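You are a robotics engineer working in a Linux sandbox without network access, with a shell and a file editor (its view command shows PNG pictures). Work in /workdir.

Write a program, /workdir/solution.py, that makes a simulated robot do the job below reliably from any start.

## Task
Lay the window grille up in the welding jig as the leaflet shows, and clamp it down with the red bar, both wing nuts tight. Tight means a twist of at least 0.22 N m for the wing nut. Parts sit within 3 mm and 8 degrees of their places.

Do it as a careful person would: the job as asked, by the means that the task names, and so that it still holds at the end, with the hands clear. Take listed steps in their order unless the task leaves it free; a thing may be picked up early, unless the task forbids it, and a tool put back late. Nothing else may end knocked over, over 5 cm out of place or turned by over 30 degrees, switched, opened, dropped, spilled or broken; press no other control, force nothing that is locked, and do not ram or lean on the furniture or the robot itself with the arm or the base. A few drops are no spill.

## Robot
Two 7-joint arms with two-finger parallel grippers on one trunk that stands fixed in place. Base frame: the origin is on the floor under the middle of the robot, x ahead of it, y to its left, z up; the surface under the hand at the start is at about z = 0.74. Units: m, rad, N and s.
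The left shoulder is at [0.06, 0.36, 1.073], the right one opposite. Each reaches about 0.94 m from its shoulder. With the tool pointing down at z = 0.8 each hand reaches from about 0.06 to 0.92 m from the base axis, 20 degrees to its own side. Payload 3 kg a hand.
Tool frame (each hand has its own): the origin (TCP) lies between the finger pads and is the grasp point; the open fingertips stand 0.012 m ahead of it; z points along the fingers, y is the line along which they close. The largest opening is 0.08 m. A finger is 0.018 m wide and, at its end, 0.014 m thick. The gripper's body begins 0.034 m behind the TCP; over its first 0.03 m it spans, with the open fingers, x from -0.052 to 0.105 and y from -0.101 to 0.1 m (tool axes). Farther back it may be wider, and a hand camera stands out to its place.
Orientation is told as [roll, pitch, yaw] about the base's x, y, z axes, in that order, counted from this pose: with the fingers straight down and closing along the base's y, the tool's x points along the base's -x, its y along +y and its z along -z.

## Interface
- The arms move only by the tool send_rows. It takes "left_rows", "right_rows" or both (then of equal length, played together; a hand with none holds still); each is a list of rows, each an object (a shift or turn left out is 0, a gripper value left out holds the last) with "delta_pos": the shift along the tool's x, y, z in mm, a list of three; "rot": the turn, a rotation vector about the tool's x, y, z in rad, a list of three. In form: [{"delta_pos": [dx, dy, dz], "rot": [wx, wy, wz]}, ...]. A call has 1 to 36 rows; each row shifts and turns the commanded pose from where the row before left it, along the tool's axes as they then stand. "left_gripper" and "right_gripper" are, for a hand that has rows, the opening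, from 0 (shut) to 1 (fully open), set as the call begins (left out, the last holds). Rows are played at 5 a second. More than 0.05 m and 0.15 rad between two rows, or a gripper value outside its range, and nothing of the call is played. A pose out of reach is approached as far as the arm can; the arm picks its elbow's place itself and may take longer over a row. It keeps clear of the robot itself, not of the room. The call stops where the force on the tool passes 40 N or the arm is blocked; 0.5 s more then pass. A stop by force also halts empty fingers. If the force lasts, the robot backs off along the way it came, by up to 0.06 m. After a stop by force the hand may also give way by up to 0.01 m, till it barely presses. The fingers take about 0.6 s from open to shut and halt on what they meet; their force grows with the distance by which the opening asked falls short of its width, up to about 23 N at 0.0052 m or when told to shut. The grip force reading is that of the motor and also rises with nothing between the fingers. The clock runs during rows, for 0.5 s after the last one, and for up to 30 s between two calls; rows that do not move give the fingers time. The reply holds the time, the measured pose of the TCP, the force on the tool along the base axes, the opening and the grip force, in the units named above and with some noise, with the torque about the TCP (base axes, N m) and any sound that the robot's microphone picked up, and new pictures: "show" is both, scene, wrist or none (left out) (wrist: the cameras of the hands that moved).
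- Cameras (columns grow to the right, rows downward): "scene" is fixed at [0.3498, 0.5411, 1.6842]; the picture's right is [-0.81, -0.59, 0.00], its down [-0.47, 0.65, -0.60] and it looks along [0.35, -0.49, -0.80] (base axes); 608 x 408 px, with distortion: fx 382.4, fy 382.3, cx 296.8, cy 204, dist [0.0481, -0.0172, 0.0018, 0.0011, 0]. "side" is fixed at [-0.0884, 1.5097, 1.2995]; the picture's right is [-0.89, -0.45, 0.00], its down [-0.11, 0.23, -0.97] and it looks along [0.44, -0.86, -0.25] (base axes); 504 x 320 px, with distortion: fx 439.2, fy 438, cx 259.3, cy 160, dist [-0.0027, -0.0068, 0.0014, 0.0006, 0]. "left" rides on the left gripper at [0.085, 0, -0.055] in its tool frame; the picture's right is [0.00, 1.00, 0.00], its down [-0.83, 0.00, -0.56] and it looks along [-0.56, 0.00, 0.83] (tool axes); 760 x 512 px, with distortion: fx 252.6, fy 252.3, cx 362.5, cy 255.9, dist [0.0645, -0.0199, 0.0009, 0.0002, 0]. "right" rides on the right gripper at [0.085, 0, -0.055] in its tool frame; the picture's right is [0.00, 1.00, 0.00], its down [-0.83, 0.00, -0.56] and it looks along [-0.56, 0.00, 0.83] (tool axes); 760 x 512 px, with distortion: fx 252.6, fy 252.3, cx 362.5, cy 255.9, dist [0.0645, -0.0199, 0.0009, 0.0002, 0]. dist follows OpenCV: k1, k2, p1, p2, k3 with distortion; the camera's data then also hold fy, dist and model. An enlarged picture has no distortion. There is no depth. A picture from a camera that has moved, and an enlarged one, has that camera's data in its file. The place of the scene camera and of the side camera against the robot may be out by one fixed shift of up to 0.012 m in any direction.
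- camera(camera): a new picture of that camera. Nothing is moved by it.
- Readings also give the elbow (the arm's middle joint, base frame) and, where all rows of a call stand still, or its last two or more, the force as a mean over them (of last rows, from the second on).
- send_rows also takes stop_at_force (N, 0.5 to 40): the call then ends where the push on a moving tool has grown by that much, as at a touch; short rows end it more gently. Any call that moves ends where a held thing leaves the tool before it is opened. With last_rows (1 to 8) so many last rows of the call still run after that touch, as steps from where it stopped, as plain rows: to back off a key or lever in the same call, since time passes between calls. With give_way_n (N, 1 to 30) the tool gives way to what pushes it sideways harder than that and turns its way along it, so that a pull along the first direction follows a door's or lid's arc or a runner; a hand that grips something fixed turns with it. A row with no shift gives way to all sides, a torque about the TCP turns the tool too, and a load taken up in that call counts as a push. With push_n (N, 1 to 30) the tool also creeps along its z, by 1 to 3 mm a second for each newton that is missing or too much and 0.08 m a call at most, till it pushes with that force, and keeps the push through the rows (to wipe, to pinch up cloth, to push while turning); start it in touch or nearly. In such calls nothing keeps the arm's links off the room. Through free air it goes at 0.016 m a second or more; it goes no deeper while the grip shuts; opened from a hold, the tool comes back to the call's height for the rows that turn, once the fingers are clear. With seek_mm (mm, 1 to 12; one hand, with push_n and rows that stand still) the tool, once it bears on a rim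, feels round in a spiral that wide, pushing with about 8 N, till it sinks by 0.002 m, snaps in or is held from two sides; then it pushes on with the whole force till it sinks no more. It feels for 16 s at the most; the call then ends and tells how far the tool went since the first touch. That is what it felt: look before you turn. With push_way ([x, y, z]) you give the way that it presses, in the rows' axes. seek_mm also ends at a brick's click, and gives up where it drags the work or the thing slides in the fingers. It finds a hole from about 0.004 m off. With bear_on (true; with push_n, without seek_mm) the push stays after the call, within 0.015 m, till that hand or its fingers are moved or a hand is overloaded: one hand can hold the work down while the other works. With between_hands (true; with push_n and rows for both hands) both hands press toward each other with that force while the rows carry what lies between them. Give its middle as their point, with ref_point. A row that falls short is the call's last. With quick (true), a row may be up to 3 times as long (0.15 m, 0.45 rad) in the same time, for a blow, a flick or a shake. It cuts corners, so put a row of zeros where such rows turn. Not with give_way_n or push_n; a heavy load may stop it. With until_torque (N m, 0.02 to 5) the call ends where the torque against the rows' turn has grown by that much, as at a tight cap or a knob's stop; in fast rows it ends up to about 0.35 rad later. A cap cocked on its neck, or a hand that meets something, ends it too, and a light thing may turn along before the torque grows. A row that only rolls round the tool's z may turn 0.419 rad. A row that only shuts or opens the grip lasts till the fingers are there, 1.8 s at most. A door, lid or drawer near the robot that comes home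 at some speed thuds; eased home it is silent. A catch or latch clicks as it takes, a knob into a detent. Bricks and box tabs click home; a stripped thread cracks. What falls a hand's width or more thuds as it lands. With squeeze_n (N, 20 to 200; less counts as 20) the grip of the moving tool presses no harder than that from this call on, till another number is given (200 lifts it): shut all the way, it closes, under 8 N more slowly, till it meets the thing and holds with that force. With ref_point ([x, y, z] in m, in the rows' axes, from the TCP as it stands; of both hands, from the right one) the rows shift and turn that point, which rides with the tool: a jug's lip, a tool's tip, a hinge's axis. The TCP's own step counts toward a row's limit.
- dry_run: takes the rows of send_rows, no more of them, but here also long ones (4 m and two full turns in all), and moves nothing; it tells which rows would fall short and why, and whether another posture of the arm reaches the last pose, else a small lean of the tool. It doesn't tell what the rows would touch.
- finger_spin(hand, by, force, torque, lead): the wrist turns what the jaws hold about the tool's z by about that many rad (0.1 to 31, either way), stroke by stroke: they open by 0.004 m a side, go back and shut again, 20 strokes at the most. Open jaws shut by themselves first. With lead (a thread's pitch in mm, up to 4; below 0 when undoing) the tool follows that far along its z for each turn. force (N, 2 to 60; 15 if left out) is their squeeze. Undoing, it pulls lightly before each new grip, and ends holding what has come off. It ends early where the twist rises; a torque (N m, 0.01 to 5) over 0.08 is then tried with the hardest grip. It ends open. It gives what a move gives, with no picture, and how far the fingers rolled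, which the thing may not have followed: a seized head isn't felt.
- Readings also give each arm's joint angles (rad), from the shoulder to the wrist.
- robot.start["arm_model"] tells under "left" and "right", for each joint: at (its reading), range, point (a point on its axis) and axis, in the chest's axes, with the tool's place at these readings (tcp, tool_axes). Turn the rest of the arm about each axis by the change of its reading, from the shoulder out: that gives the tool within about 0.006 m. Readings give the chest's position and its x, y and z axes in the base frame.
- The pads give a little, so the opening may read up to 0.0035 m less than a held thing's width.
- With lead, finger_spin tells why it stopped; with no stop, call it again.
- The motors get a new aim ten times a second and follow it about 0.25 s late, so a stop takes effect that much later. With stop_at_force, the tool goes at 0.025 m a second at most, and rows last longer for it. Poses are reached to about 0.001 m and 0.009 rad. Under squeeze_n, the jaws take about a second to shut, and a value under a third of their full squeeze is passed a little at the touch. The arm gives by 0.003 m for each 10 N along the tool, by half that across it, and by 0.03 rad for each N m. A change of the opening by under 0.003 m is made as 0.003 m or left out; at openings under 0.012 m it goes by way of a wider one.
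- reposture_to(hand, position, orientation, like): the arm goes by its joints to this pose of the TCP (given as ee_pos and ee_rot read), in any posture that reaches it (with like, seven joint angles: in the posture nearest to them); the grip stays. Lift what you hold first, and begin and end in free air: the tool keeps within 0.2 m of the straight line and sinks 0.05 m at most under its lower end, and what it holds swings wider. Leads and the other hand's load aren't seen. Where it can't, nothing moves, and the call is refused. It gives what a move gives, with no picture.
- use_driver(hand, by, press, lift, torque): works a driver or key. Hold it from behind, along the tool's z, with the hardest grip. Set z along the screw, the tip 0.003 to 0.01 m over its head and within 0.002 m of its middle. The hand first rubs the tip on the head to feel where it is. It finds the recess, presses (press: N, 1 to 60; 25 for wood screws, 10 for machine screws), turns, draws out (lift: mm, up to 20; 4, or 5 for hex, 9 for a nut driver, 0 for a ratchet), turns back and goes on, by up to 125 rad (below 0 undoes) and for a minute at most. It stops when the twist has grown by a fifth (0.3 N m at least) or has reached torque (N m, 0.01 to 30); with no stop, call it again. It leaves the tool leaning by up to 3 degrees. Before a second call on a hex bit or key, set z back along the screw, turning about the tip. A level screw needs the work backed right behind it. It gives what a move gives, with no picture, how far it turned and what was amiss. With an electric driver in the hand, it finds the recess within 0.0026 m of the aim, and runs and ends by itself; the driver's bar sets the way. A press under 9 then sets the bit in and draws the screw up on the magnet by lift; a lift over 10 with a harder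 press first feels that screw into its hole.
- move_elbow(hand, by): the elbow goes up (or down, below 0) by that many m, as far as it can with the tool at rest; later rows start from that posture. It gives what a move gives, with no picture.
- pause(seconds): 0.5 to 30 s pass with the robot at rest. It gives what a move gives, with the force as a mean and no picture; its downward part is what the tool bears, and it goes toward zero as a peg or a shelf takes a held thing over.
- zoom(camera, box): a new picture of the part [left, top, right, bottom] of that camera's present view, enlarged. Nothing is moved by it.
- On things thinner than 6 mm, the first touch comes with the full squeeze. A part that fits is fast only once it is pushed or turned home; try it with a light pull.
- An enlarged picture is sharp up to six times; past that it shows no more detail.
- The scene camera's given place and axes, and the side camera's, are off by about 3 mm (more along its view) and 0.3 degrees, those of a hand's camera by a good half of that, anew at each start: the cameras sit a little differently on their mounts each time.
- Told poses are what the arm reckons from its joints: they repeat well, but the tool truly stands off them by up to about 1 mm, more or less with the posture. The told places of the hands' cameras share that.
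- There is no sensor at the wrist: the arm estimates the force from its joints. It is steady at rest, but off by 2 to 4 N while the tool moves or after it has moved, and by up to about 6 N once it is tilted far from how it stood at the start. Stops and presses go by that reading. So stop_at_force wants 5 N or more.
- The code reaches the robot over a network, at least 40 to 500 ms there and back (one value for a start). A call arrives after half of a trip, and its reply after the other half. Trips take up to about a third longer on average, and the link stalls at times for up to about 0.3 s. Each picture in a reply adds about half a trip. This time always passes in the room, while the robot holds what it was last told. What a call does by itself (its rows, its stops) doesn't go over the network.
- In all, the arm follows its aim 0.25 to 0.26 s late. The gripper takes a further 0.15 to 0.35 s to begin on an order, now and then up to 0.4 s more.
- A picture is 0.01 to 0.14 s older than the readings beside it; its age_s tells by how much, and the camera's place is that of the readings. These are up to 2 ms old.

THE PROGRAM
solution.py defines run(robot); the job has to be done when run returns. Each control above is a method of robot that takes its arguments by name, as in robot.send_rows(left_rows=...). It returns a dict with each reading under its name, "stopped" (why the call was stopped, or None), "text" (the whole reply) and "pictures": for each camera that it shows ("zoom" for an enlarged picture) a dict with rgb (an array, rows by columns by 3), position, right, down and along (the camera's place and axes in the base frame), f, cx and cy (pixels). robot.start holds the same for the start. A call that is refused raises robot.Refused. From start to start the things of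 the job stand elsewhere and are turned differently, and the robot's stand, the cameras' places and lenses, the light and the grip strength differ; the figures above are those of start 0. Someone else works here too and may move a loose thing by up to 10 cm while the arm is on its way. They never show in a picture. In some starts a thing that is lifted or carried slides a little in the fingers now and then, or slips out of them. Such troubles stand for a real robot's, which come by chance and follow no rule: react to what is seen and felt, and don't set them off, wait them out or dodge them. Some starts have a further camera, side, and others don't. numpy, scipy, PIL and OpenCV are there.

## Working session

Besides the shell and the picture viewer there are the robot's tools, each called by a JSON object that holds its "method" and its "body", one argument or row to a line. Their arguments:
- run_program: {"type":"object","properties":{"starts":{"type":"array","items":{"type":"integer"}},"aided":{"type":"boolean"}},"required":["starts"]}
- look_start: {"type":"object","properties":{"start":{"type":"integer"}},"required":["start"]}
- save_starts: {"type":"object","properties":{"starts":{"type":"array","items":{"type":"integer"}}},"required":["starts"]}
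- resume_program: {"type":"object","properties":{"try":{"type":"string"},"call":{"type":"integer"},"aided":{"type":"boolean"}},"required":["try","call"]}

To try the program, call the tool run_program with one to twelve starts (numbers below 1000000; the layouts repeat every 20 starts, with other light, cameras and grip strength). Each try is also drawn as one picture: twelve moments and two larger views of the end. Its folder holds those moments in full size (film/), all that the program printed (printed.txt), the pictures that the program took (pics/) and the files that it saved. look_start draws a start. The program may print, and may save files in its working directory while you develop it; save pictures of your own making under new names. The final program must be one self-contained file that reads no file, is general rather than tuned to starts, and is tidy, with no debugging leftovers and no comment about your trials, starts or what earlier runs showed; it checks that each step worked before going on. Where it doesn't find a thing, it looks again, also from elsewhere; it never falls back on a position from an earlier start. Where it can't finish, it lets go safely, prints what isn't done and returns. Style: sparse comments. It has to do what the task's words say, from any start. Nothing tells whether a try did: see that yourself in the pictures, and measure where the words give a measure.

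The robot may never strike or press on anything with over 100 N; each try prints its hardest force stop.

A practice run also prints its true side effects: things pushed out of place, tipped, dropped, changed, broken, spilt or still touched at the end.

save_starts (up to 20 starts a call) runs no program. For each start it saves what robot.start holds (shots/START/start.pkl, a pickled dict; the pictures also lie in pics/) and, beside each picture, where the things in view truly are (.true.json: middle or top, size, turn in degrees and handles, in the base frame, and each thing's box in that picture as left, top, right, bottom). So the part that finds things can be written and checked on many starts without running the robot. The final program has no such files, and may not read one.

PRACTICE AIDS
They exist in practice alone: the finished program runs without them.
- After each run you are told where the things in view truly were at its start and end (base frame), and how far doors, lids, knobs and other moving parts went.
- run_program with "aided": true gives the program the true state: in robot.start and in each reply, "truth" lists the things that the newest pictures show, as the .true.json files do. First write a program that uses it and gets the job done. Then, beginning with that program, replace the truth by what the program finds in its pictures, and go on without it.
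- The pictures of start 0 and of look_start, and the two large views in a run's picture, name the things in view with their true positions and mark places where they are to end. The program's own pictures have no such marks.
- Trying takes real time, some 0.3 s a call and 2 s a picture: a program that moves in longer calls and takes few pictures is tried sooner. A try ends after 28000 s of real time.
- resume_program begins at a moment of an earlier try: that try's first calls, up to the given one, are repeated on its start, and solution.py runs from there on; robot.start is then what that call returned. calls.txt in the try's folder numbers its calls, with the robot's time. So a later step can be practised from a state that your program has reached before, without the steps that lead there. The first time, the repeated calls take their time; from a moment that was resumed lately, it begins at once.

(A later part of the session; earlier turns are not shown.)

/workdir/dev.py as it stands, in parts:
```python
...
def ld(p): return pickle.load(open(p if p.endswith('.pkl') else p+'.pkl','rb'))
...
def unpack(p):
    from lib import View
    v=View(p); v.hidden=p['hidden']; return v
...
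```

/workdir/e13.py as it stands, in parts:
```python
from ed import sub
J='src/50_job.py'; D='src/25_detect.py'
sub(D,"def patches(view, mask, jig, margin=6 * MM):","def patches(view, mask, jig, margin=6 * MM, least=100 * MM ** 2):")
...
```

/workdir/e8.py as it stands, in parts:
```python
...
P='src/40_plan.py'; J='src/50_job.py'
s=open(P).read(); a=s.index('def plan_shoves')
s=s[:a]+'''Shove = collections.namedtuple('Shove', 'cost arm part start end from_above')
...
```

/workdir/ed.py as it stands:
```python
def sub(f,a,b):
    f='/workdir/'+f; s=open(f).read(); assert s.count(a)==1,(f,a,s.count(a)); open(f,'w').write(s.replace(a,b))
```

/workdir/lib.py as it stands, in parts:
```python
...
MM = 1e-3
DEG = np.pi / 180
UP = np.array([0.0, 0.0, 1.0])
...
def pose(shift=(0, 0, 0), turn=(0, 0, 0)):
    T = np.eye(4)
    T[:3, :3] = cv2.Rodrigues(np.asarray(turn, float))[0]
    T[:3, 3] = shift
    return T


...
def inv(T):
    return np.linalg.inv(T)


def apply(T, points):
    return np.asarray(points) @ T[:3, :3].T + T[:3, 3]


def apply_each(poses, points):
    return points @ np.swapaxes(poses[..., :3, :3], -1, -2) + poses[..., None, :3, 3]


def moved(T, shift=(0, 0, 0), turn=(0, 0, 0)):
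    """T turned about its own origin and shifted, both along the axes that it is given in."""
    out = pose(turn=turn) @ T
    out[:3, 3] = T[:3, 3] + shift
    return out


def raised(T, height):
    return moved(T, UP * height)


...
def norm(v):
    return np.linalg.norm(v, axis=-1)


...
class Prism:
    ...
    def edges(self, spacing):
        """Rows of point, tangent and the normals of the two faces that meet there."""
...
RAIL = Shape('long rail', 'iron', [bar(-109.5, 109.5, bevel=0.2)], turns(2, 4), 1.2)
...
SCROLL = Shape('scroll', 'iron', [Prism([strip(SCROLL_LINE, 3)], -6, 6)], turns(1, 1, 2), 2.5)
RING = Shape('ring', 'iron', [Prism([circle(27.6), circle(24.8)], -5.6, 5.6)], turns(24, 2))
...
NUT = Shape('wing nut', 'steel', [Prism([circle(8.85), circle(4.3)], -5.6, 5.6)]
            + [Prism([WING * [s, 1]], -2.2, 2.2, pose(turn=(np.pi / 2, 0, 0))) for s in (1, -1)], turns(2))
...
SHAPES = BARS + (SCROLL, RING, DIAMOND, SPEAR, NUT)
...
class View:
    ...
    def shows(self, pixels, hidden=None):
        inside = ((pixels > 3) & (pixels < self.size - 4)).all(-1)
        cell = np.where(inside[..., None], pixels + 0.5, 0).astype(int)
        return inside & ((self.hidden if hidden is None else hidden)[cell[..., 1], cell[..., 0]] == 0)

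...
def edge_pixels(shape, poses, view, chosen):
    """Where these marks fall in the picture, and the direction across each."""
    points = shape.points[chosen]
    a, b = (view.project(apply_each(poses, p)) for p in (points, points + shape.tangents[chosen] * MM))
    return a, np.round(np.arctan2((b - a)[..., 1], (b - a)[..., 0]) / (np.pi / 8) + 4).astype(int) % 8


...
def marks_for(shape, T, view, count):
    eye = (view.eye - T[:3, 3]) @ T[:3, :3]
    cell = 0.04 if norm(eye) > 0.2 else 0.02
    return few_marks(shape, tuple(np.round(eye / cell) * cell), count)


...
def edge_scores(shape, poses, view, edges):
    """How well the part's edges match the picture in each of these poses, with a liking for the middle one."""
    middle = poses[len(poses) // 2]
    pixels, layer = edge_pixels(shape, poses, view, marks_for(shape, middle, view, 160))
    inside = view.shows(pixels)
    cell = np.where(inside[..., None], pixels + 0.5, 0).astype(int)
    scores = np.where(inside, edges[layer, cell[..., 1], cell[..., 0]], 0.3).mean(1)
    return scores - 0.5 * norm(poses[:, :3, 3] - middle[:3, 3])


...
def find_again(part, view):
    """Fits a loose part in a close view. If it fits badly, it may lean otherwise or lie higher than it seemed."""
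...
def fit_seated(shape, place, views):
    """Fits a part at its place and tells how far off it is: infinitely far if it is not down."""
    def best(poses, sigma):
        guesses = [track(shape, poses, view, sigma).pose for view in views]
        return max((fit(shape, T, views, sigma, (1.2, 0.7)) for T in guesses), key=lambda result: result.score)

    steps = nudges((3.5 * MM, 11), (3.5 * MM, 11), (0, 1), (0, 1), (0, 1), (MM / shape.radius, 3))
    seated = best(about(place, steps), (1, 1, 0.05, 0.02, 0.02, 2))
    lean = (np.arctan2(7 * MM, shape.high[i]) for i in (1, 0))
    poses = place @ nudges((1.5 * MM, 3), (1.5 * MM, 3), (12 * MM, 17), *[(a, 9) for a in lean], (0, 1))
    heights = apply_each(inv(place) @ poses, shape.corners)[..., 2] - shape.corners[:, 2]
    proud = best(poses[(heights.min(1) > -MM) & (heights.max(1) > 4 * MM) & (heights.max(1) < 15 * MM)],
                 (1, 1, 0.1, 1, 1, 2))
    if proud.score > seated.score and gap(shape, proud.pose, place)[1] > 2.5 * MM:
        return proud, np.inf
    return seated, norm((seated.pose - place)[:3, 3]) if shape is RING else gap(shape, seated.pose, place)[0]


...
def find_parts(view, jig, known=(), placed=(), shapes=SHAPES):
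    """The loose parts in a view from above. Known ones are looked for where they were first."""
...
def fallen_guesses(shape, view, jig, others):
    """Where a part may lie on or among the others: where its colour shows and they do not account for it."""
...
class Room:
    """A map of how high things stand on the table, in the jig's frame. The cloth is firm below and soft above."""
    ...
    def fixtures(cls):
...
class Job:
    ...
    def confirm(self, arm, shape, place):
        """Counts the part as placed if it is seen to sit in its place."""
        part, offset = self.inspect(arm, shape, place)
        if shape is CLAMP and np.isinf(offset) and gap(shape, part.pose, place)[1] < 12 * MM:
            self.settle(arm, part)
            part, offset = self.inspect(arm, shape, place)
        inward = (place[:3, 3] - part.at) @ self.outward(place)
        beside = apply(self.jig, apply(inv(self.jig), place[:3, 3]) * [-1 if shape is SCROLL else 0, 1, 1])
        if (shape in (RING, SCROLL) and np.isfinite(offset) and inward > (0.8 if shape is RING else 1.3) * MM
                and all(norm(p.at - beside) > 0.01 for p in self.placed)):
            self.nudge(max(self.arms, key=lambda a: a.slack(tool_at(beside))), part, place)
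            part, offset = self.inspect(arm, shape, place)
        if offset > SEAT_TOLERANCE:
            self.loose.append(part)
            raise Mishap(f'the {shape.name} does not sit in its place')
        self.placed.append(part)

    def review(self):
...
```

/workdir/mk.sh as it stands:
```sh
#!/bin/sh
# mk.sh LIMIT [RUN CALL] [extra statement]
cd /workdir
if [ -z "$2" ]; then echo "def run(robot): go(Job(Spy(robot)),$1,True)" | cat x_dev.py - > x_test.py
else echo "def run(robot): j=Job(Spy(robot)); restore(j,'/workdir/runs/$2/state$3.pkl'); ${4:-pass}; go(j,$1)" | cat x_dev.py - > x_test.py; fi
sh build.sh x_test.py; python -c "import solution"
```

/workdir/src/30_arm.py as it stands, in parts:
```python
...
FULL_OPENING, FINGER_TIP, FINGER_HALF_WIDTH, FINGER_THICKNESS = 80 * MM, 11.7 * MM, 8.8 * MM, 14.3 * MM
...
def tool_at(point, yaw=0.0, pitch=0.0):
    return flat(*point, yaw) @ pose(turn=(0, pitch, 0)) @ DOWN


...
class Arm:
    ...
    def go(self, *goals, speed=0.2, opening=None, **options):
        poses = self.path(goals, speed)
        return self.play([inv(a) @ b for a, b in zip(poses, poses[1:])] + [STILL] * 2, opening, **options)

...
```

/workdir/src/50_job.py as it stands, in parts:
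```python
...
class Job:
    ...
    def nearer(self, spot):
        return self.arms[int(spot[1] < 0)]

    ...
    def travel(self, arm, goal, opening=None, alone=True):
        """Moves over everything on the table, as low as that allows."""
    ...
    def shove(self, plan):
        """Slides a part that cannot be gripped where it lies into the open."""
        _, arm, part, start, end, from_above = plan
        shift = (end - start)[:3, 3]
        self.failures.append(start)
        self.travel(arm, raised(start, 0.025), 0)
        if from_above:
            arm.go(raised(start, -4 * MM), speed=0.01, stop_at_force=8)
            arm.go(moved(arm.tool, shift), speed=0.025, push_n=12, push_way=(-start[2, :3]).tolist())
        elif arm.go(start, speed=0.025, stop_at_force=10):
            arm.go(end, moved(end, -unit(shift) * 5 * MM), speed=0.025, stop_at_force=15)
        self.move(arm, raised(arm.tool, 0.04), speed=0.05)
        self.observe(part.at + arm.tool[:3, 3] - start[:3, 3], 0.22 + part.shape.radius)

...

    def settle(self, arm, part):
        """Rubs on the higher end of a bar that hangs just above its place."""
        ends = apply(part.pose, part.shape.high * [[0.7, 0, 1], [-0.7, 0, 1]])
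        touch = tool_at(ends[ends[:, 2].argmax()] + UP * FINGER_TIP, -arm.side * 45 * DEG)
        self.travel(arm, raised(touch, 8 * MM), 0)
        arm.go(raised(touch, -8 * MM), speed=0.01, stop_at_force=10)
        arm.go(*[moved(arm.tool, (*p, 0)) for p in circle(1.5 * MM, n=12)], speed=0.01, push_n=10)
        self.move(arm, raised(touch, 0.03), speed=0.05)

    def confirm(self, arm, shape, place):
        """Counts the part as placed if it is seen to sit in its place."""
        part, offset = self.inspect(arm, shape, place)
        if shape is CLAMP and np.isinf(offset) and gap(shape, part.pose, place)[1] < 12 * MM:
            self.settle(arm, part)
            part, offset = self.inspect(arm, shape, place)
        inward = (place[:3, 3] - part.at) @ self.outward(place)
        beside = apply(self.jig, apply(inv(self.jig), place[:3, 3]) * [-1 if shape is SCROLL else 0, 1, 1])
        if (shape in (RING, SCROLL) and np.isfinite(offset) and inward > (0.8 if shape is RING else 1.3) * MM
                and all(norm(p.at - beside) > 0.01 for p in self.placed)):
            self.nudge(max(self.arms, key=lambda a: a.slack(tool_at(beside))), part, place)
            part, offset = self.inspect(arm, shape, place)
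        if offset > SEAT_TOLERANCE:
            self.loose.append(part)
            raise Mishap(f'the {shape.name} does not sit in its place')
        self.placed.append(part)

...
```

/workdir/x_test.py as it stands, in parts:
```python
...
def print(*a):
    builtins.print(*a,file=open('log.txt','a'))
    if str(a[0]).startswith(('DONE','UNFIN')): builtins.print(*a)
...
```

```bash
cd /workdir; export OMP_NUM_THREADS=1 OPENBLAS_NUM_THREADS=1; cat > e15.py <<'EOF'
from ed import sub
J='src/50_job.py'; D='src/25_detect.py'
sub(D,"""    pixels, layer = edge_pixels(shape, poses, view, marks_for(shape, middle, view, 160))
    inside = view.shows(pixels)
    cell = np.where(inside[..., None], pixels + 0.5, 0).astype(int)
    scores = np.where(inside, edges[layer, cell[..., 1], cell[..., 0]], 0.3).mean(1)
    return scores - 0.5 * norm(poses[:, :3, 3] - middle[:3, 3])""","""    for batch in np.array_split(poses, len(poses) // 500 + 1):
        pixels, layer = edge_pixels(shape, batch, view, marks_for(shape, middle, view, 160))
        inside = view.shows(pixels)
        cell = np.where(inside[..., None], pixels + 0.5, 0).astype(int)
        scores.append(np.where(inside, edges[layer, cell[..., 1], cell[..., 0]], 0.3).mean(1))
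    return np.concatenate(scores) - 0.5 * norm(poses[:, :3, 3] - middle[:3, 3])""")
sub(D,"    middle = poses[len(poses) // 2]\n","    middle, scores = poses[len(poses) // 2], []\n")
sub(D,"""    heights = apply_each(inv(place) @ poses, shape.corners)[..., 2] - shape.corners[:, 2]
""","""    rim = shape.corners[::len(shape.corners) // 60 + 1]
    heights = (inv(place) @ poses)[:, 2] @ np.c_[rim, np.ones(len(rim))].T - rim[:, 2]
""")
sub(J,"        self.placed.append(part)\n","        self.placed.append(replace(part, view=None))\n")
EOF
python e15.py; sh build.sh; cat mock.py; cat > t16.py <<'EOF'
import resource,tracemalloc
def rss(): return resource.getrusage(0).ru_maxrss//1000
from dev import *
print('dev',rss())
tracemalloc.start()
from lib import *
def m(name):
    c,p=tracemalloc.get_traced_memory(); print(name,'cur',c//10**6,'peak',p//10**6,'rss',rss()); tracemalloc.reset_peak()
m('import')
N={s.name:s for s in SHAPES}
Room.fixtures(); m('fixtures')
import glob
r='runs/032_start122'
fs=[f for f in sorted(glob.glob(r+'/o00[01]*.pkl'))]
for f in fs[:3]:
    p=ld(f[:-4]); v=unpack(p); m('view'); jig=p['jig']; P=find_parts(v,jig); m('find_parts')
    for sh in (RING,SCROLL,NUT,RAIL): fallen_guesses(sh,v,jig,P[1:]); m('fallen '+sh.name)
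for q in P[:3]: fit_seated(q.shape,q.pose,[v]); m('seated '+q.shape.name); q.pose=moved(q.pose,turn=(.1,0,0)); find_again(q,v); m('again')
EOF
python t16.py
```

```text
# planning-only run from a saved state: mock.py 026s47:17 [first step]
from test_plan import *
import os
def load(f):
    d=pickle.load(open(f,'rb')); N={s.name:s for s in SHAPES}; j=Job.__new__(Job); j.jig,j.cloth,j.failures=d['jig'],d['cloth'],[]; j.arms=arms
    for a in arms: a.border=j.jig[1,3]-.2*a.side
    j.loose,j.placed=([Part(N[e[0]],e[1],e[2]) for e in d[k]] for k in ('loose','placed')); return j
def fall(j,p): return max(j.room([p.part]).rise(p.goal@p.hold,release_opening(p.grip)),0)*1e3
if __name__=='__main__':
 for arg in sys.argv[1:]:
  r,n=arg.split(':'); j=load(f"runs/{r.replace('s','_start')}/state{n}.pkl"); print('==',arg,len(j.loose))
  for shape,place in j.open_places():
    t0=time.time(); out=[]
    for k in range(5):
        parts=[p for p in j.loose if p.shape is shape]
        if not parts: out.append('MISSING'); break
        parts=[p for p in parts if j.in_jig(p)] or parts
        p=j.direct(parts,place,1.5 if k<2 else 6)
        if p: out.append(desc(p)+f' d{j.room().dent(p.part.pose@p.hold)*1e3:.0f}'+f' f{fall(j,p):.0f}'+(f' askew{p.askew/DEG:.0f}' if p.askew else '')); j.loose.remove(p.part); break
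        p=j.detour(parts,place)
        if not p or j.room().dent(p.part.pose@p.hold)>SLIGHT_DENT:
            sh=[(s.cost,s.start,s.end,q) for q in parts for a in arms for s in plan_shoves(a,q,j.room([q]))]
            if not sh: out.append('STUCK'); break
            _,a,b,q=min(sh,key=lambda s:s[0]); q.pose=moved(q.pose,(b-a)[:3,3]); out.append(f'shove{((b-a)[:2,3]*1e3).round()}c{_:.1f} d{max(j.room().dent(moved(a,(b-a)[:3,3]*s/9)) for s in range(10))*1e3:.0f} z{a[:3,2].round(2)} h{(apply(a,finger_skin(0))[:,2].min()-j.jig[2,3])*1e3:.0f}'); continue
        out.append(f'[t{tilt_of(p.part.pose)/DEG:.0f} '+desc(p)+f' f{fall(j,p):.0f}'+(f' askew{p.askew/DEG:.0f}' if p.askew else '')+']')
        p.part.pose=set_down(shape,levelled(face_up(shape,p.goal)),j.jig)
    else: out.append('LOOP')
    j.placed.append(Part(shape,place))
    if os.environ.get('BARS') and shape not in BARS: continue
    if shape is CLAMP or len(out)>1 or not p or p.cost>2.7 or time.time()-t0>5: print(' ',shape.name[:6],' '.join(out),f'{time.time()-t0:.0f}s')
dev 79
import cur 18 peak 24 rss 125
fixtures cur 24 peak 147 rss 268
view cur 44 peak 44 rss 268
find_parts cur 70 peak 89 rss 268
fallen ring cur 70 peak 159 rss 277
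fallen scroll cur 70 peak 115 rss 277
fallen wing nut cur 72 peak 142 rss 277
fallen long rail cur 72 peak 117 rss 277
view cur 91 peak 91 rss 277
find_parts cur 104 peak 137 rss 277
fallen ring cur 105 peak 151 rss 277
fallen scroll cur 105 peak 151 rss 277
fallen wing nut cur 107 peak 152 rss 277
fallen long rail cur 107 peak 153 rss 277
view cur 126 peak 126 rss 277
find_parts cur 107 peak 171 rss 286
fallen ring cur 107 peak 153 rss 286
fallen scroll cur 107 peak 153 rss 286
fallen wing nut cur 108 peak 153 rss 286
fallen long rail cur 108 peak 154 rss 286
seated scroll cur 89 peak 134 rss 286
again cur 89 peak 100 rss 286
seated ring cur 89 peak 106 rss 286
again cur 89 peak 100 rss 286
seated scroll cur 89 peak 108 rss 286
again cur 89 peak 100 rss 286
```

```bash
cd /workdir; for r in runs/032_start*; do echo "== $r"; grep -n "trying again" $r/log.txt | cut -c1-100; done; grep -n -B8 -A4 "40 N\|passed\|force limit" runs/032_start129/log.txt | cut -c1-220 | head -50
```

```text
== runs/032_start120
115:the scroll does not lie in the fingers as it should; trying again
214:the wing nut needs another grip; trying again
== runs/032_start121
157:the right arm was stopped on its way; trying again
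203:the wing nut needs another grip; trying again
220:the wing nut needs another grip; trying again
228:the wing nut needs another grip; trying again
== runs/032_start122
19:the long rail needs another grip; trying again
113:the scroll slipped out of the fingers; trying again
== runs/032_start126
116:the scroll does not lie in the fingers as it should; trying again
183:the spear tip needs another grip; trying again
219:the left arm was stopped on its way; trying again
240:the left arm was stopped on its way; trying again
247:the clamp bar needs another grip; trying again
== runs/032_start127
31:the plain bar is not where it was; trying again
== runs/032_start129
39:the plain bar is not where it was; trying again
175:the spear tip needs another grip; trying again
190:the spear tip does not sit in its place; trying again
207:the spear tip does not sit in its place; trying again
236:the spear tip does not sit in its place; trying again
45-  #91 track 0.90 [0. 0. 0.][0.  0.  0.1]
46-  #93 track 0.95 [-0.3 -0.  -0.7][-0.2  1.1  0. ]
47-  #93 track 0.94 [-0.1  0.   0. ][ 0.  0. -0.]
48-  #96 lower True [-0.5 -0.2  0.3][ 0.1  0.1 -0.2] F[ 1.3 -1.4 -0.7] w11.6 partz 6.3
49-  #100 track 0.87 [-0.7 -0.1 -0. ][ 0.   0.  -0.1]
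50-  #100 track 0.81 [-1.1 -1.4 -4.5][38.2  0.2 -0. ]
51-  #100 inspect 0.8 0.87 [-0.7 -0.1 -0. ][ 0.   0.  -0.1] 
52-#100 == 3 plain bar cpu39 mem471
53:    #103 ! ['stopped in row 14 (left hand): the force on the tool passed its limit at 40 N (the readings are from after the stop)']
54-  #108 observe cl92 pl98 tw91 tw89 sc90 sc92 sc88 sc84/t13 ri89 ri89 di93 sp99/t16 sp96/t34 wi79 wi76
55-  #108 shove c5.5 above True [-177.     0.1    0. ] 
56-  #108 pick l c1.0 at[623.6 418.7 744.1] t0 g24/90/12 o24 tcp9 p10 roll0 sl39 to [755.9  79. ]
57-  #110 again 0.85 [ 0.1 -0.2 -0. ][-0. -0. -0.] 
```

```bash
cd /workdir; sed -n 100,108p <(awk '{print}' runs/032_start129/calls.txt) | cut -c1-200; grep -E "^(99|10[0-7]) " runs/032_start129/full.txt | cut -c1-260; sed -n 168,250p runs/032_start129/log.txt | grep -v "track" | cut -c1-190; sed -n 150,158p runs/032_start121/log.txt | cut -c1-220; sed -n 214,219p runs/032_start126/log.txt | cut -c1-220;  sed -n 236,240p runs/032_start126/log.txt | cut -c1-220
```

```text
100 248.3 s zoom
101 255.2 s send_rows
102 259.7 s send_rows
103 263.2 s send_rows
104 271.2 s send_rows
105 272.6 s send_rows
106 274.9 s send_rows
107 280.0 s send_rows
108 280.2 s zoom
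99 send_rows r 248.1 [0.7296, -0.1548, 0.9297] [-0.006, -0.257, 0.791] [-0.3, -0.6, -0.1] [-0.04, -0.01, 0.11] 0.0799 [0.108, 0.525, 0.19, 1.787, 0.049, 0.613, -0.562] [0.2849, -0.32, 1.306] None
101 send_rows r 255.2 [0.4809, -0.4646, 0.9551] [0.0, 0.004, 0.0] [0.9, -1.0, 0.2] [0.08, 0.07, -0.02] 0.0799 [-0.176, -0.157, -0.068, 2.583, -0.017, 0.719, -0.23] [0.0898, -0.371, 1.3979] None
102 send_rows l 259.7 [0.7401, 0.4221, 0.7893] [-0.002, -0.347, 1.571] [-0.1, -1.2, 1.7] [0.15, 0.07, -0.02] 0.0 [0.305, 0.852, -0.389, 1.649, -0.091, 0.695, 1.679] [0.344, 0.3031, 1.2238] None
103 send_rows l 263.2 [0.7402, 0.4228, 0.7666] [-0.004, -0.345, 1.571] [0.3, 0.4, 1.2] [-0.03, 0.04, -0.05] 0.01 [0.297, 0.899, -0.38, 1.632, -0.082, 0.663, 1.686] [0.3511, 0.3031, 1.2099] stopped in row 14 (left hand): the force on the tool passed its limit a
104 send_rows l 271.2 [0.5686, 0.4221, 0.7665] [-0.009, -0.344, 1.571] [4.5, -1.5, 12.3] [0.34, 0.38, -0.01] 0.0 [0.51, 0.592, -0.538, 2.323, -0.178, 0.309, 1.789] [0.2859, 0.2819, 1.2961] None
105 send_rows l 272.6 [0.5664, 0.4223, 0.7662] [-0.009, -0.344, 1.571] [5.6, -1.3, 11.2] [0.43, 0.34, 0.04] 0.0 [0.513, 0.588, -0.541, 2.33, -0.18, 0.304, 1.791] [0.285, 0.2821, 1.2971] None
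106 send_rows l 274.9 [0.5643, 0.4227, 0.801] [0.002, -0.345, 1.567] [0.5, -0.9, -0.1] [0.27, 0.03, 0.03] 0.0 [0.56, 0.49, -0.595, 2.358, -0.209, 0.382, 1.784] [0.2618, 0.2881, 1.319] None
107 send_rows l 280.0 [0.6841, 0.425, 0.9752] [0.002, 0.335, 0.103] [-1.0, -1.8, 0.7] [0.34, 0.05, -0.06] 0.0799 [0.105, 0.555, -0.262, 1.504, 0.122, 1.438, -0.079] [0.2951, 0.357, 1.3001] None
  #310 lower True [ 0.2 -0.5  0.2][-0.2  0.1  0.1] F[0.7 0.4 1.5] w38.1 partz 12.2
  #314 inspect 0.3 0.95 [-0.1 -0.2 -0. ][ 0.  -0.   0.2] 
#314 == 13 spear tip cpu78 mem862
  #314 pick r c3.3 at[ 567.5 -235.8  744.4] t16 g0/121/21 o26 tcp16 p25 roll0 sl5 to [873.  -58.8]
  #316 again 1.00 [ 0.1 -1.7 -0.2][-13.8  -7.9  -0.8] 
the spear tip needs another grip; trying again
  #316 pick r c2.3 at[ 567.7 -237.5  744.2] t1 g0/121/21 o33 tcp13 p35 roll0 sl20 to [873.  -58.8]
  #318 again 0.95 [ 0.1 -0.1 -0.2][-0.   0.   0.1] 
  #321 grip 19.7
  #324 register 0.77 n241 [ 0.9  0.1 -1.5][ 0.  -0.   0.1]
  #331 lower True [ 0.2 -1.2  0.1][-0.2  0.1  0. ] F[-0.9 -4.3  2.1] w19.7 partz 7.3
  #337 inspect inf 0.94 [0.1 0.  4.4][  0.  -11.8  -1.7] 
the spear tip does not sit in its place; trying again
  #337 pick r c2.5 at[873.2 -58.8 764.7] t12 g0/90/24 o36 tcp8 p30 roll0 sl9 to [873.  -58.8]
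  #339 register 0.72 n29 [0.6 0.6 0.5][ 0.  -0.  -0.3]
  #339 again 0.89 [ 0.2 -0.1 -0.1][-0.3  0.3 -0.2] 
  #342 grip 23.0
  #355 lower True [-0.   0.4  0.3][ 0.3 -0.  -0. ] F[0.2 1.2 3.1] w23.0 partz 7.9
  #361 inspect inf 0.92 [-0.1  0.   4.4][  0.2 -11.8   1. ] 
the spear tip does not sit in its place; trying again
  #361 pick r c2.5 at[873.  -58.8 764.7] t12 g0/90/24 o36 tcp8 p30 roll0 sl9 to [873.  -58.8]
  #363 register 0.95 n20 [-0.3  0.6  0.3][-0.  -0.  -0.1]
  #363 again 0.90 [-0.1  0.2 -0.5][ 0.   1.  -0.3] 
  #366 grip 23.2
  #376 lower True [ 0.1 -0.4  0.4][-0.1  0.   0. ] F[-2.7 -0.4  1.2] w23.2 partz 8.7
  #380 inspect 0.8 0.94 [0.7 0.2 0. ][ 0. -0. -0.] 
#380 == 14 spear tip cpu88 mem862
  #380 pick r c5.1 at[ 605.3 -374.8  750.2] t34 g0/0/40 o52 tcp11 p25 roll0 sl114 to [538.5  -4.8]
  #382 again 0.98 [-0.7 -0.4 -1. ][-2.4  0.8 -0.5] 
  #385 grip 38.9
  #392 observe cl92 sp81 wi79 wi76
  #392 pick l c3.1 at[538.5  -4.  744. ] t0 g0/59/21 o33 tcp13 p35 roll0 sl3 to [872.9  10.2]
  #395 again 0.97 [ 0.3 -1.2  0.2][ 0.  -0.   0.3] 
  #398 grip 20.0
  #408 lower True [ 0.1 -0.3  0.7][-0.4 -0.1 -0. ] F[0.7 0.3 0.6] w20.0 partz 13.1
  #414 inspect inf 0.94 [1.  1.  4.4][-23.1  -4.7  -2.6] 
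the spear tip does not sit in its place; trying again
  #414 pick l c5.7 at[873.9  11.2 764.7] t24 g0/59/21 o33 tcp15 p25 roll0 sl124 to [538.5  -4.8]
  #417 register 0.87 n38 [ 0.1 -0.2 -0.2][-0.  -0.   0.1]
  #417 again 0.93 [0.1 0.1 0. ][ 0.1  0.5 -0.1] 
  #420 grip 19.4
  #428 observe cl92 sp80 wi79 wi76
  #428 pick l c3.1 at[539.1  -3.7 743.8] t0 g0/59/21 o33 tcp13 p35 roll0 sl3 to [872.9  10.2]
  #431 again 0.96 [-0.6 -0.   0.3][ 0.  -0.   0.4] 
  #434 grip 19.7
  #442 lower True [0.9 0.3 0.7][ 0.  -0.2 -0. ] F[ 0.8 -0.6  2.1] w19.7 partz 6.7
  #446 inspect 0.9 0.92 [0.8 0.4 0. ][-0.  -0.  -0.3] 
  #253 inspect 0.9 0.90 [ 0.2 -0.1  0. ][-0.  -0.  -1.3] 
#253 == 13 spear tip cpu51 mem825
  #253 pick r c2.1 at[ 566.9 -327.9  754.7] t0 g-17/90/12 o24 tcp13 p-5 roll0 sl12 to [773.5  41. ]
  #256 again 0.99 [ 1.6 -0.9  0.2][ 0. -0. -0.] 
  #259 grip 10.9
  #262 track 0.65 [ 9.5  0.4 13.1][ -0.1 -26.3  -0.3]
    #263 ! ['right hand out of reach, approached as far as the arm can: row 2 (row 2: the arm is stretched; short by 0.001 m and 0.087 rad)']
the right arm was stopped on its way; trying again
    #265 ! ['stopped in row 3 (right hand): touch']
  #377 track 0.71 [ 1.9 -2.6  0. ][-0.   0.   0.7]
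  #377 track 0.90 [ 0.2 -0.4 -4.5][-0.4 24.4 -0.4]
  #377 track 0.89 [ 0.2  0.4 -4.5][-0.9 24.2 -0.7]
  #377 inspect inf 0.89 [0.2 0.  3. ][-1.5 -0.2 -0.2] 
    #378 ! ['left hand out of reach, approached as far as the arm can: row 12 (row 12: the arm is stretched; short by 0.016 m and 0.122 rad)']
the left arm was stopped on its way; trying again
  #404 track 0.91 [ 1.1  0.1 -4.5][-0.6 24.4 -0.1]
  #404 track 0.74 [ 0.1 -1.6 -2.9][-0.7 24.6 -0.2]
  #404 inspect inf 0.90 [1.1 0.3 2.9][-1.4 -0.2  0.1] 
    #405 ! ['left hand out of reach, approached as far as the arm can: row 12 (row 12: the arm is stretched; short by 0.016 m and 0.105 rad)']
the left arm was stopped on its way; trying again
```

```bash
cd /workdir; cat src/30_arm.py
```

```text
# ---------------------------------------------------------------- arms

STILL, DOWN = np.eye(4), np.diag([-1.0, 1.0, -1.0, 1.0])
CAMERA = pose((0.085, 0, -0.055), (0, -np.arctan2(0.085, 0.125), 0)) @ pose(turn=(0, 0, np.pi / 2))
FULL_OPENING, FINGER_TIP, FINGER_HALF_WIDTH, FINGER_THICKNESS = 80 * MM, 11.7 * MM, 8.8 * MM, 14.3 * MM
UPPER_ARM, FOREARM, FOREARM_CRANK, WRIST_OFFSET, HAND_LENGTH = 0.3266, 0.3928, 12.1 * DEG, 0.088, 0.207
FINGER_SIDE = np.array([(-0.5, 11.7), (14.3, 11.7), (14.3, -5), (26.5, -24), (26.5, -34), (11, -34), (11, -23),
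                        (17, -23), (7, -6), (-0.5, -6)])
FINGERS = [Prism([FINGER_SIDE * [s, 1]], -8.8, 8.8, pose(turn=unit(np.ones(3)) * 120 * DEG)) for s in (1, -1)]


def tool_at(point, yaw=0.0, pitch=0.0):
    return flat(*point, yaw) @ pose(turn=(0, pitch, 0)) @ DOWN


def finger_marks(width):
    """Edges of the dark pads, and for each the direction away from the pad."""
    points, tangents, outward = [], [], []
    for s in (1, -1):
        face = width / 2 / MM
        for p, t, out in [(lattice([8.75], [s * (face + 9.45)], np.linspace(-3, 7, 16)), (0, 0, 1), (0, s, 0)),
                          (lattice(np.linspace(-6, 6, 16), [s * (face + 8.15)], [-5.3]), (1, 0, 0), (0, s, -1)),
                          (lattice([8.75], s * (face + np.linspace(1, 8, 8)), [10.0]), (0, 1, 0), (0, 0, 1))]:
            points += list(p * MM)
            tangents += [t] * len(p)
            outward += [out] * len(p)
    return Marks(np.array(points), np.array(tangents, float)), np.array(outward, float)


class Linkage:
    """An arm's joints, to foresee where its elbow goes."""

    def __init__(self, model, chest):
        self.zero, self.axes = np.array(model['at']), unit(np.array(model['axis']))
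        self.points, self.limits = np.add(model['point'], chest), np.array(model['range'])
        self.tool = pose(np.add(model['tcp'], chest), Rotation.from_matrix(model['tool_axes']).inv().as_rotvec())

    def at(self, angles):
        """The tool's pose, and the joints' places and axes."""
        T, points, axes = np.eye(4), [], []
        for point, axis, angle in zip(self.points, self.axes, angles - self.zero):
            points.append(apply(T, point))
            axes.append(T[:3, :3] @ axis)
            T = T @ pose(point, axis * angle) @ pose(-point)
        return T @ self.tool, np.array(points), np.array(axes)

    def follow(self, angles, path):
        """The angles and the joints' places along a path of the tool, with the joints moving as little as they can."""
        states = []
        for goal in path:
            for _ in range(3):
                tool, points, axes = self.at(angles)
                J = np.c_[np.cross(axes, tool[:3, 3] - points), axes].T
                error = np.r_[goal[:3, 3] - tool[:3, 3], turn_between(tool, goal)]
                angles = angles + np.clip(J.T @ np.linalg.solve(J @ J.T + 1e-4 * np.eye(6), error), -0.3, 0.3)
            states.append((angles, points))
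        return [np.array(column) for column in zip(*states)]


class Arm:
    def __init__(self, robot, name):
        self.robot, self.name = robot, name
        self.side = 1 if name == 'left' else -1
        start = robot.start
        self.shoulder = np.array(start['chest position']) + [0.06, 0.36 * self.side, 0]
        self.linkage = Linkage(start['arm_model'][name], start['chest position'])
        self.lens = View(robot.camera(camera=name)['pictures'][name])
        self.mount = np.eye(4)
        self.frame = np.eye(4)
        self.bias = np.zeros(3)
        self.border = 0.0
        self.load = None
        self.read(start)

    def read(self, reply, steps=None):
        """Takes in a reply. The aim is the commanded pose, which the arm misses a little each time."""
        self.reply = reply
        turn = Rotation.from_euler('xyz', reply[self.name + '_ee_rot']).as_rotvec()
        self.told = pose(reply[self.name + '_ee_pos'], turn) @ DOWN
        self.width = reply[self.name + '_width']
        self.force = np.array(reply[self.name + '_force'])
        self.angles = np.array(reply[self.name + '_joint angles'])
        self.tool = self.frame @ moved(self.told, self.bias)
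        aim = functools.reduce(np.matmul, steps, self.aim) if steps else self.told
        self.aim = moved(aim, (self.told - aim)[:3, 3] / 4, turn_between(aim, self.told) / 4)

    # -- kinematics

    def bearing(self, points):
        d = points - self.shoulder
        return np.arctan2(d[..., 1], d[..., 0])

    def middle_yaw(self, T):
        return self.bearing(T[..., :3, 3]) - self.side * 45 * DEG

    def roll(self, T):
        """How far the last joint stands from the middle of its range."""
        R = (T @ DOWN)[..., :3, :3]
        yaw = np.arctan2(R[..., 1, 0] - R[..., 0, 1], R[..., 0, 0] + R[..., 1, 1])
        return (yaw - self.middle_yaw(T) + np.pi) % (2 * np.pi) - np.pi

    def slack(self, T):
        """How much farther the arm could stretch from these tool poses."""
        axis = T[..., :3, 2]
        d = T[..., :3, 3] - HAND_LENGTH * axis - self.shoulder
        along = (d * axis).sum(-1)
        return UPPER_ARM + FOREARM - np.hypot(norm(d - along[..., None] * axis) - WRIST_OFFSET, along)

    def wrist_bend(self, T):
        """How much steeper than the forearm the tool points."""
        axis, span = T[..., :3, 2], UPPER_ARM + FOREARM - np.maximum(self.slack(T), MM)
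        d = T[..., :3, 3] - HAND_LENGTH * axis - self.shoulder
        steepness = np.arctan2(-axis[..., 2], (axis[..., :2] * unit(d[..., :2])).sum(-1))
        rise = np.arcsin(np.clip((d[..., 2] - WRIST_OFFSET * np.cos(steepness)) / span, -1, 1))
        fall = np.arccos(np.clip((span ** 2 + FOREARM ** 2 - UPPER_ARM ** 2) / (2 * span * FOREARM), -1, 1))
        return steepness - fall + rise - FOREARM_CRANK

    def postures(self, T):
        """Joint angles that reach this pose, with the elbow more or less to either side."""
        first, last = -self.side * self.bearing(T[:3, 3]), self.linkage.limits[6].mean() + self.side * self.roll(T)
        return [self.linkage.follow(np.array([first + swing, 0.5, -swing, 1.9, 0, 0.7, last]), [T] * 4)[0][-1]
                for swing in np.linspace(-0.6, 1.2, 7)]

    def path(self, goals, speed, start=None):
        """Poses one row apart that ease from the present pose through the goals."""
        poses = [self.frame @ moved(self.aim, self.bias) if start is None else start]
        for goal in goals:
            a, b = (np.r_[T[:3, 3], lean_onto(-UP, T[:3, 2]), self.middle_yaw(T) + self.roll(T)]
                    for T in (poses[-1], goal))
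            d = b - a
            if np.abs(d).max() < 1e-5:
                continue
            rows = int(np.ceil(max(norm(d[:3]) / (speed / 5), (norm(d[3:6]) + abs(d[6])) / 0.14, 1)))
            shares = np.r_[0.5, np.ones(rows - 1), 0.5] if rows > 1 else np.ones(1)
            for q in a + np.cumsum(shares / rows)[:, None] * d:
                poses.append(pose(q[:3], q[3:6]) @ flat(0, 0, 0, q[6]) @ DOWN)
        return poses

    # -- motion

    def play(self, steps, opening=None, **options):
        """Returns whether all steps were played in full."""
        if opening is not None:
            options[self.name + '_gripper'] = float(np.clip(opening / FULL_OPENING, 0, 1))
        for batch in (steps[i:i + 36] for i in range(0, len(steps), 36)):
            rows = [{'delta_pos': (T[:3, 3] / MM).tolist(), 'rot': turn_between(STILL, T).tolist()} for T in batch]
            reply = self.robot.send_rows(**{self.name + '_rows': rows}, **options)
            whole = not reply['stopped'] and 'out of reach' not in reply['text']
            self.read(reply, batch if whole and 'push_n' not in options else None)
            if not whole:
                return False
        return True

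    def go(self, *goals, speed=0.2, opening=None, **options):
        poses = self.path(goals, speed)
        return self.play([inv(a) @ b for a, b in zip(poses, poses[1:])] + [STILL] * 2, opening, **options)

    def reposture(self, angles):
        with contextlib.suppress(self.robot.Refused):
            self.read(self.robot.reposture_to(hand=self.name, position=self.reply[self.name + '_ee_pos'],
                                              orientation=self.reply[self.name + '_ee_rot'], like=angles.tolist()))

    def grip(self, opening):
        self.play([STILL] * 5, opening)

    # -- camera

    def look(self, points, margin=0.0):
        """An enlarged picture that takes in these points."""
        self.lens.pose = self.tool @ CAMERA
        pixels, size = self.lens.project(points), self.lens.size
        border = margin * self.lens.scale(np.mean(points, axis=0))
        low, high = np.clip(pixels.min(0) - border, 0, size), np.clip(pixels.max(0) + border, 0, size)
        half = size / 2 * np.clip(((high - low) / size).max(), 1 / 5, 1)
        middle = np.clip((low + high) / 2, half, size - half)
        box = [int(round(v)) for v in np.r_[middle - half, middle + half]]
        view = View(self.robot.zoom(camera=self.name, box=box)['pictures']['zoom'], self.mount)
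        tool = view.pose @ inv(CAMERA @ self.mount)
        self.bias = tool[:3, 3] - self.told[:3, 3]
        self.tool, view.pose = self.frame @ tool, self.frame @ view.pose
        view.hidden = view.cover([([finger], self.tool @ pose((0, s * self.width / 2, 0)))
                                  for finger, s in zip(FINGERS, (1, -1))], 3)
        view.hidden[max(0, int(view.project(apply(self.tool, [0.02, 0, -0.031]))[1])):] = 1
        return view

    def calibrate(self):
        """Finds how the camera sits on its mount from where it sees the open fingers."""
        marks, outward = finger_marks(FULL_OPENING)
        view = self.look(apply(self.tool, marks.points), 10 * MM)
        shifts = lattice(*[np.arange(-7, 7.1, 0.5) * MM] * 3)
        grey = view.log.mean(2)
        light, dark = (sample(grey, view.project(apply(self.tool, marks.points + s * outward) + shifts[:, None]))
                       for s in (0.5 * MM, -0.5 * MM))
        guess = moved(self.tool, shifts[np.clip(light - dark, -0.8, 0.8).sum(1).argmax()])
        seen = fit(marks, guess, [view], (3, 3, 3, 0.01, 0.01, 0.01), (1, 0.5), [view.blank()])
        if seen.score > 0.7:
            self.mount = self.mount @ inv(view.pose) @ self.tool @ inv(seen.pose) @ view.pose
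        return seen.score > 0.7

    def correct(self, view, error):
        self.frame, self.tool, view.pose = (inv(error) @ T for T in (self.frame, self.tool, view.pose))

    def vantage(self, target, distance, yaw=0.0, least_slant=0):
        """The tool pose whose camera looks down on the target as steeply as the arm's reach allows."""
        for slant in np.arange(least_slant, 50, 2) * DEG:
            eye = target + distance * np.array([-np.sin(slant) * np.cos(yaw), -np.sin(slant) * np.sin(yaw),
                                                np.cos(slant)])
            T = tool_at(eye, yaw, 19 * DEG - slant) @ pose(-CAMERA[:3, 3])
            if self.slack(T) > 20 * MM:
                break
        return T
```

```bash
cd /workdir; cat > e16.py <<'EOF'
from ed import sub
J='src/50_job.py'
sub(J,"""            arm.go(raised(start, -4 * MM), speed=0.01, stop_at_force=8)
""","""            arm.touch_down(start)
""")
sub(J,"""    def settle(self, arm, part):
        \"\"\"Rubs on the higher end of a bar that hangs just above its place.\"\"\"
        ends = apply(part.pose, part.shape.high * [[0.7, 0, 1], [-0.7, 0, 1]])
        touch = tool_at(ends[ends[:, 2].argmax()] + UP * FINGER_TIP, -arm.side * 45 * DEG)
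        self.travel(arm, raised(touch, 8 * MM), 0)
        arm.go(raised(touch, -8 * MM), speed=0.01, stop_at_force=10)
""","""    def settle(self, part):
        \"\"\"Rubs on the higher end of a bar that hangs just above its place.\"\"\"
        end = max(apply(part.pose, part.shape.high * [[0.7, 0, 1], [-0.7, 0, 1]]), key=lambda p: p[2])
        arm = self.nearer(end - self.jig[:3, 3])
        touch = tool_at(end + UP * FINGER_TIP, -arm.side * 45 * DEG)
        self.travel(arm, raised(touch, 8 * MM), 0)
        arm.touch_down(touch)
""")
sub(J,"self.settle(arm, part)","self.settle(part)")
sub('src/30_arm.py',"""    def reposture(self, angles):""","""    def touch_down(self, T):
        \"\"\"Comes down gently on what is expected at this pose.\"\"\"
        if self.go(raised(T, 3 * MM), speed=0.025, stop_at_force=10):
            self.go(raised(T, -7 * MM), speed=0.004, stop_at_force=8)

    def reposture(self, angles):""")
EOF
python e16.py; sh mk.sh 40
```

```text
(no output)
```

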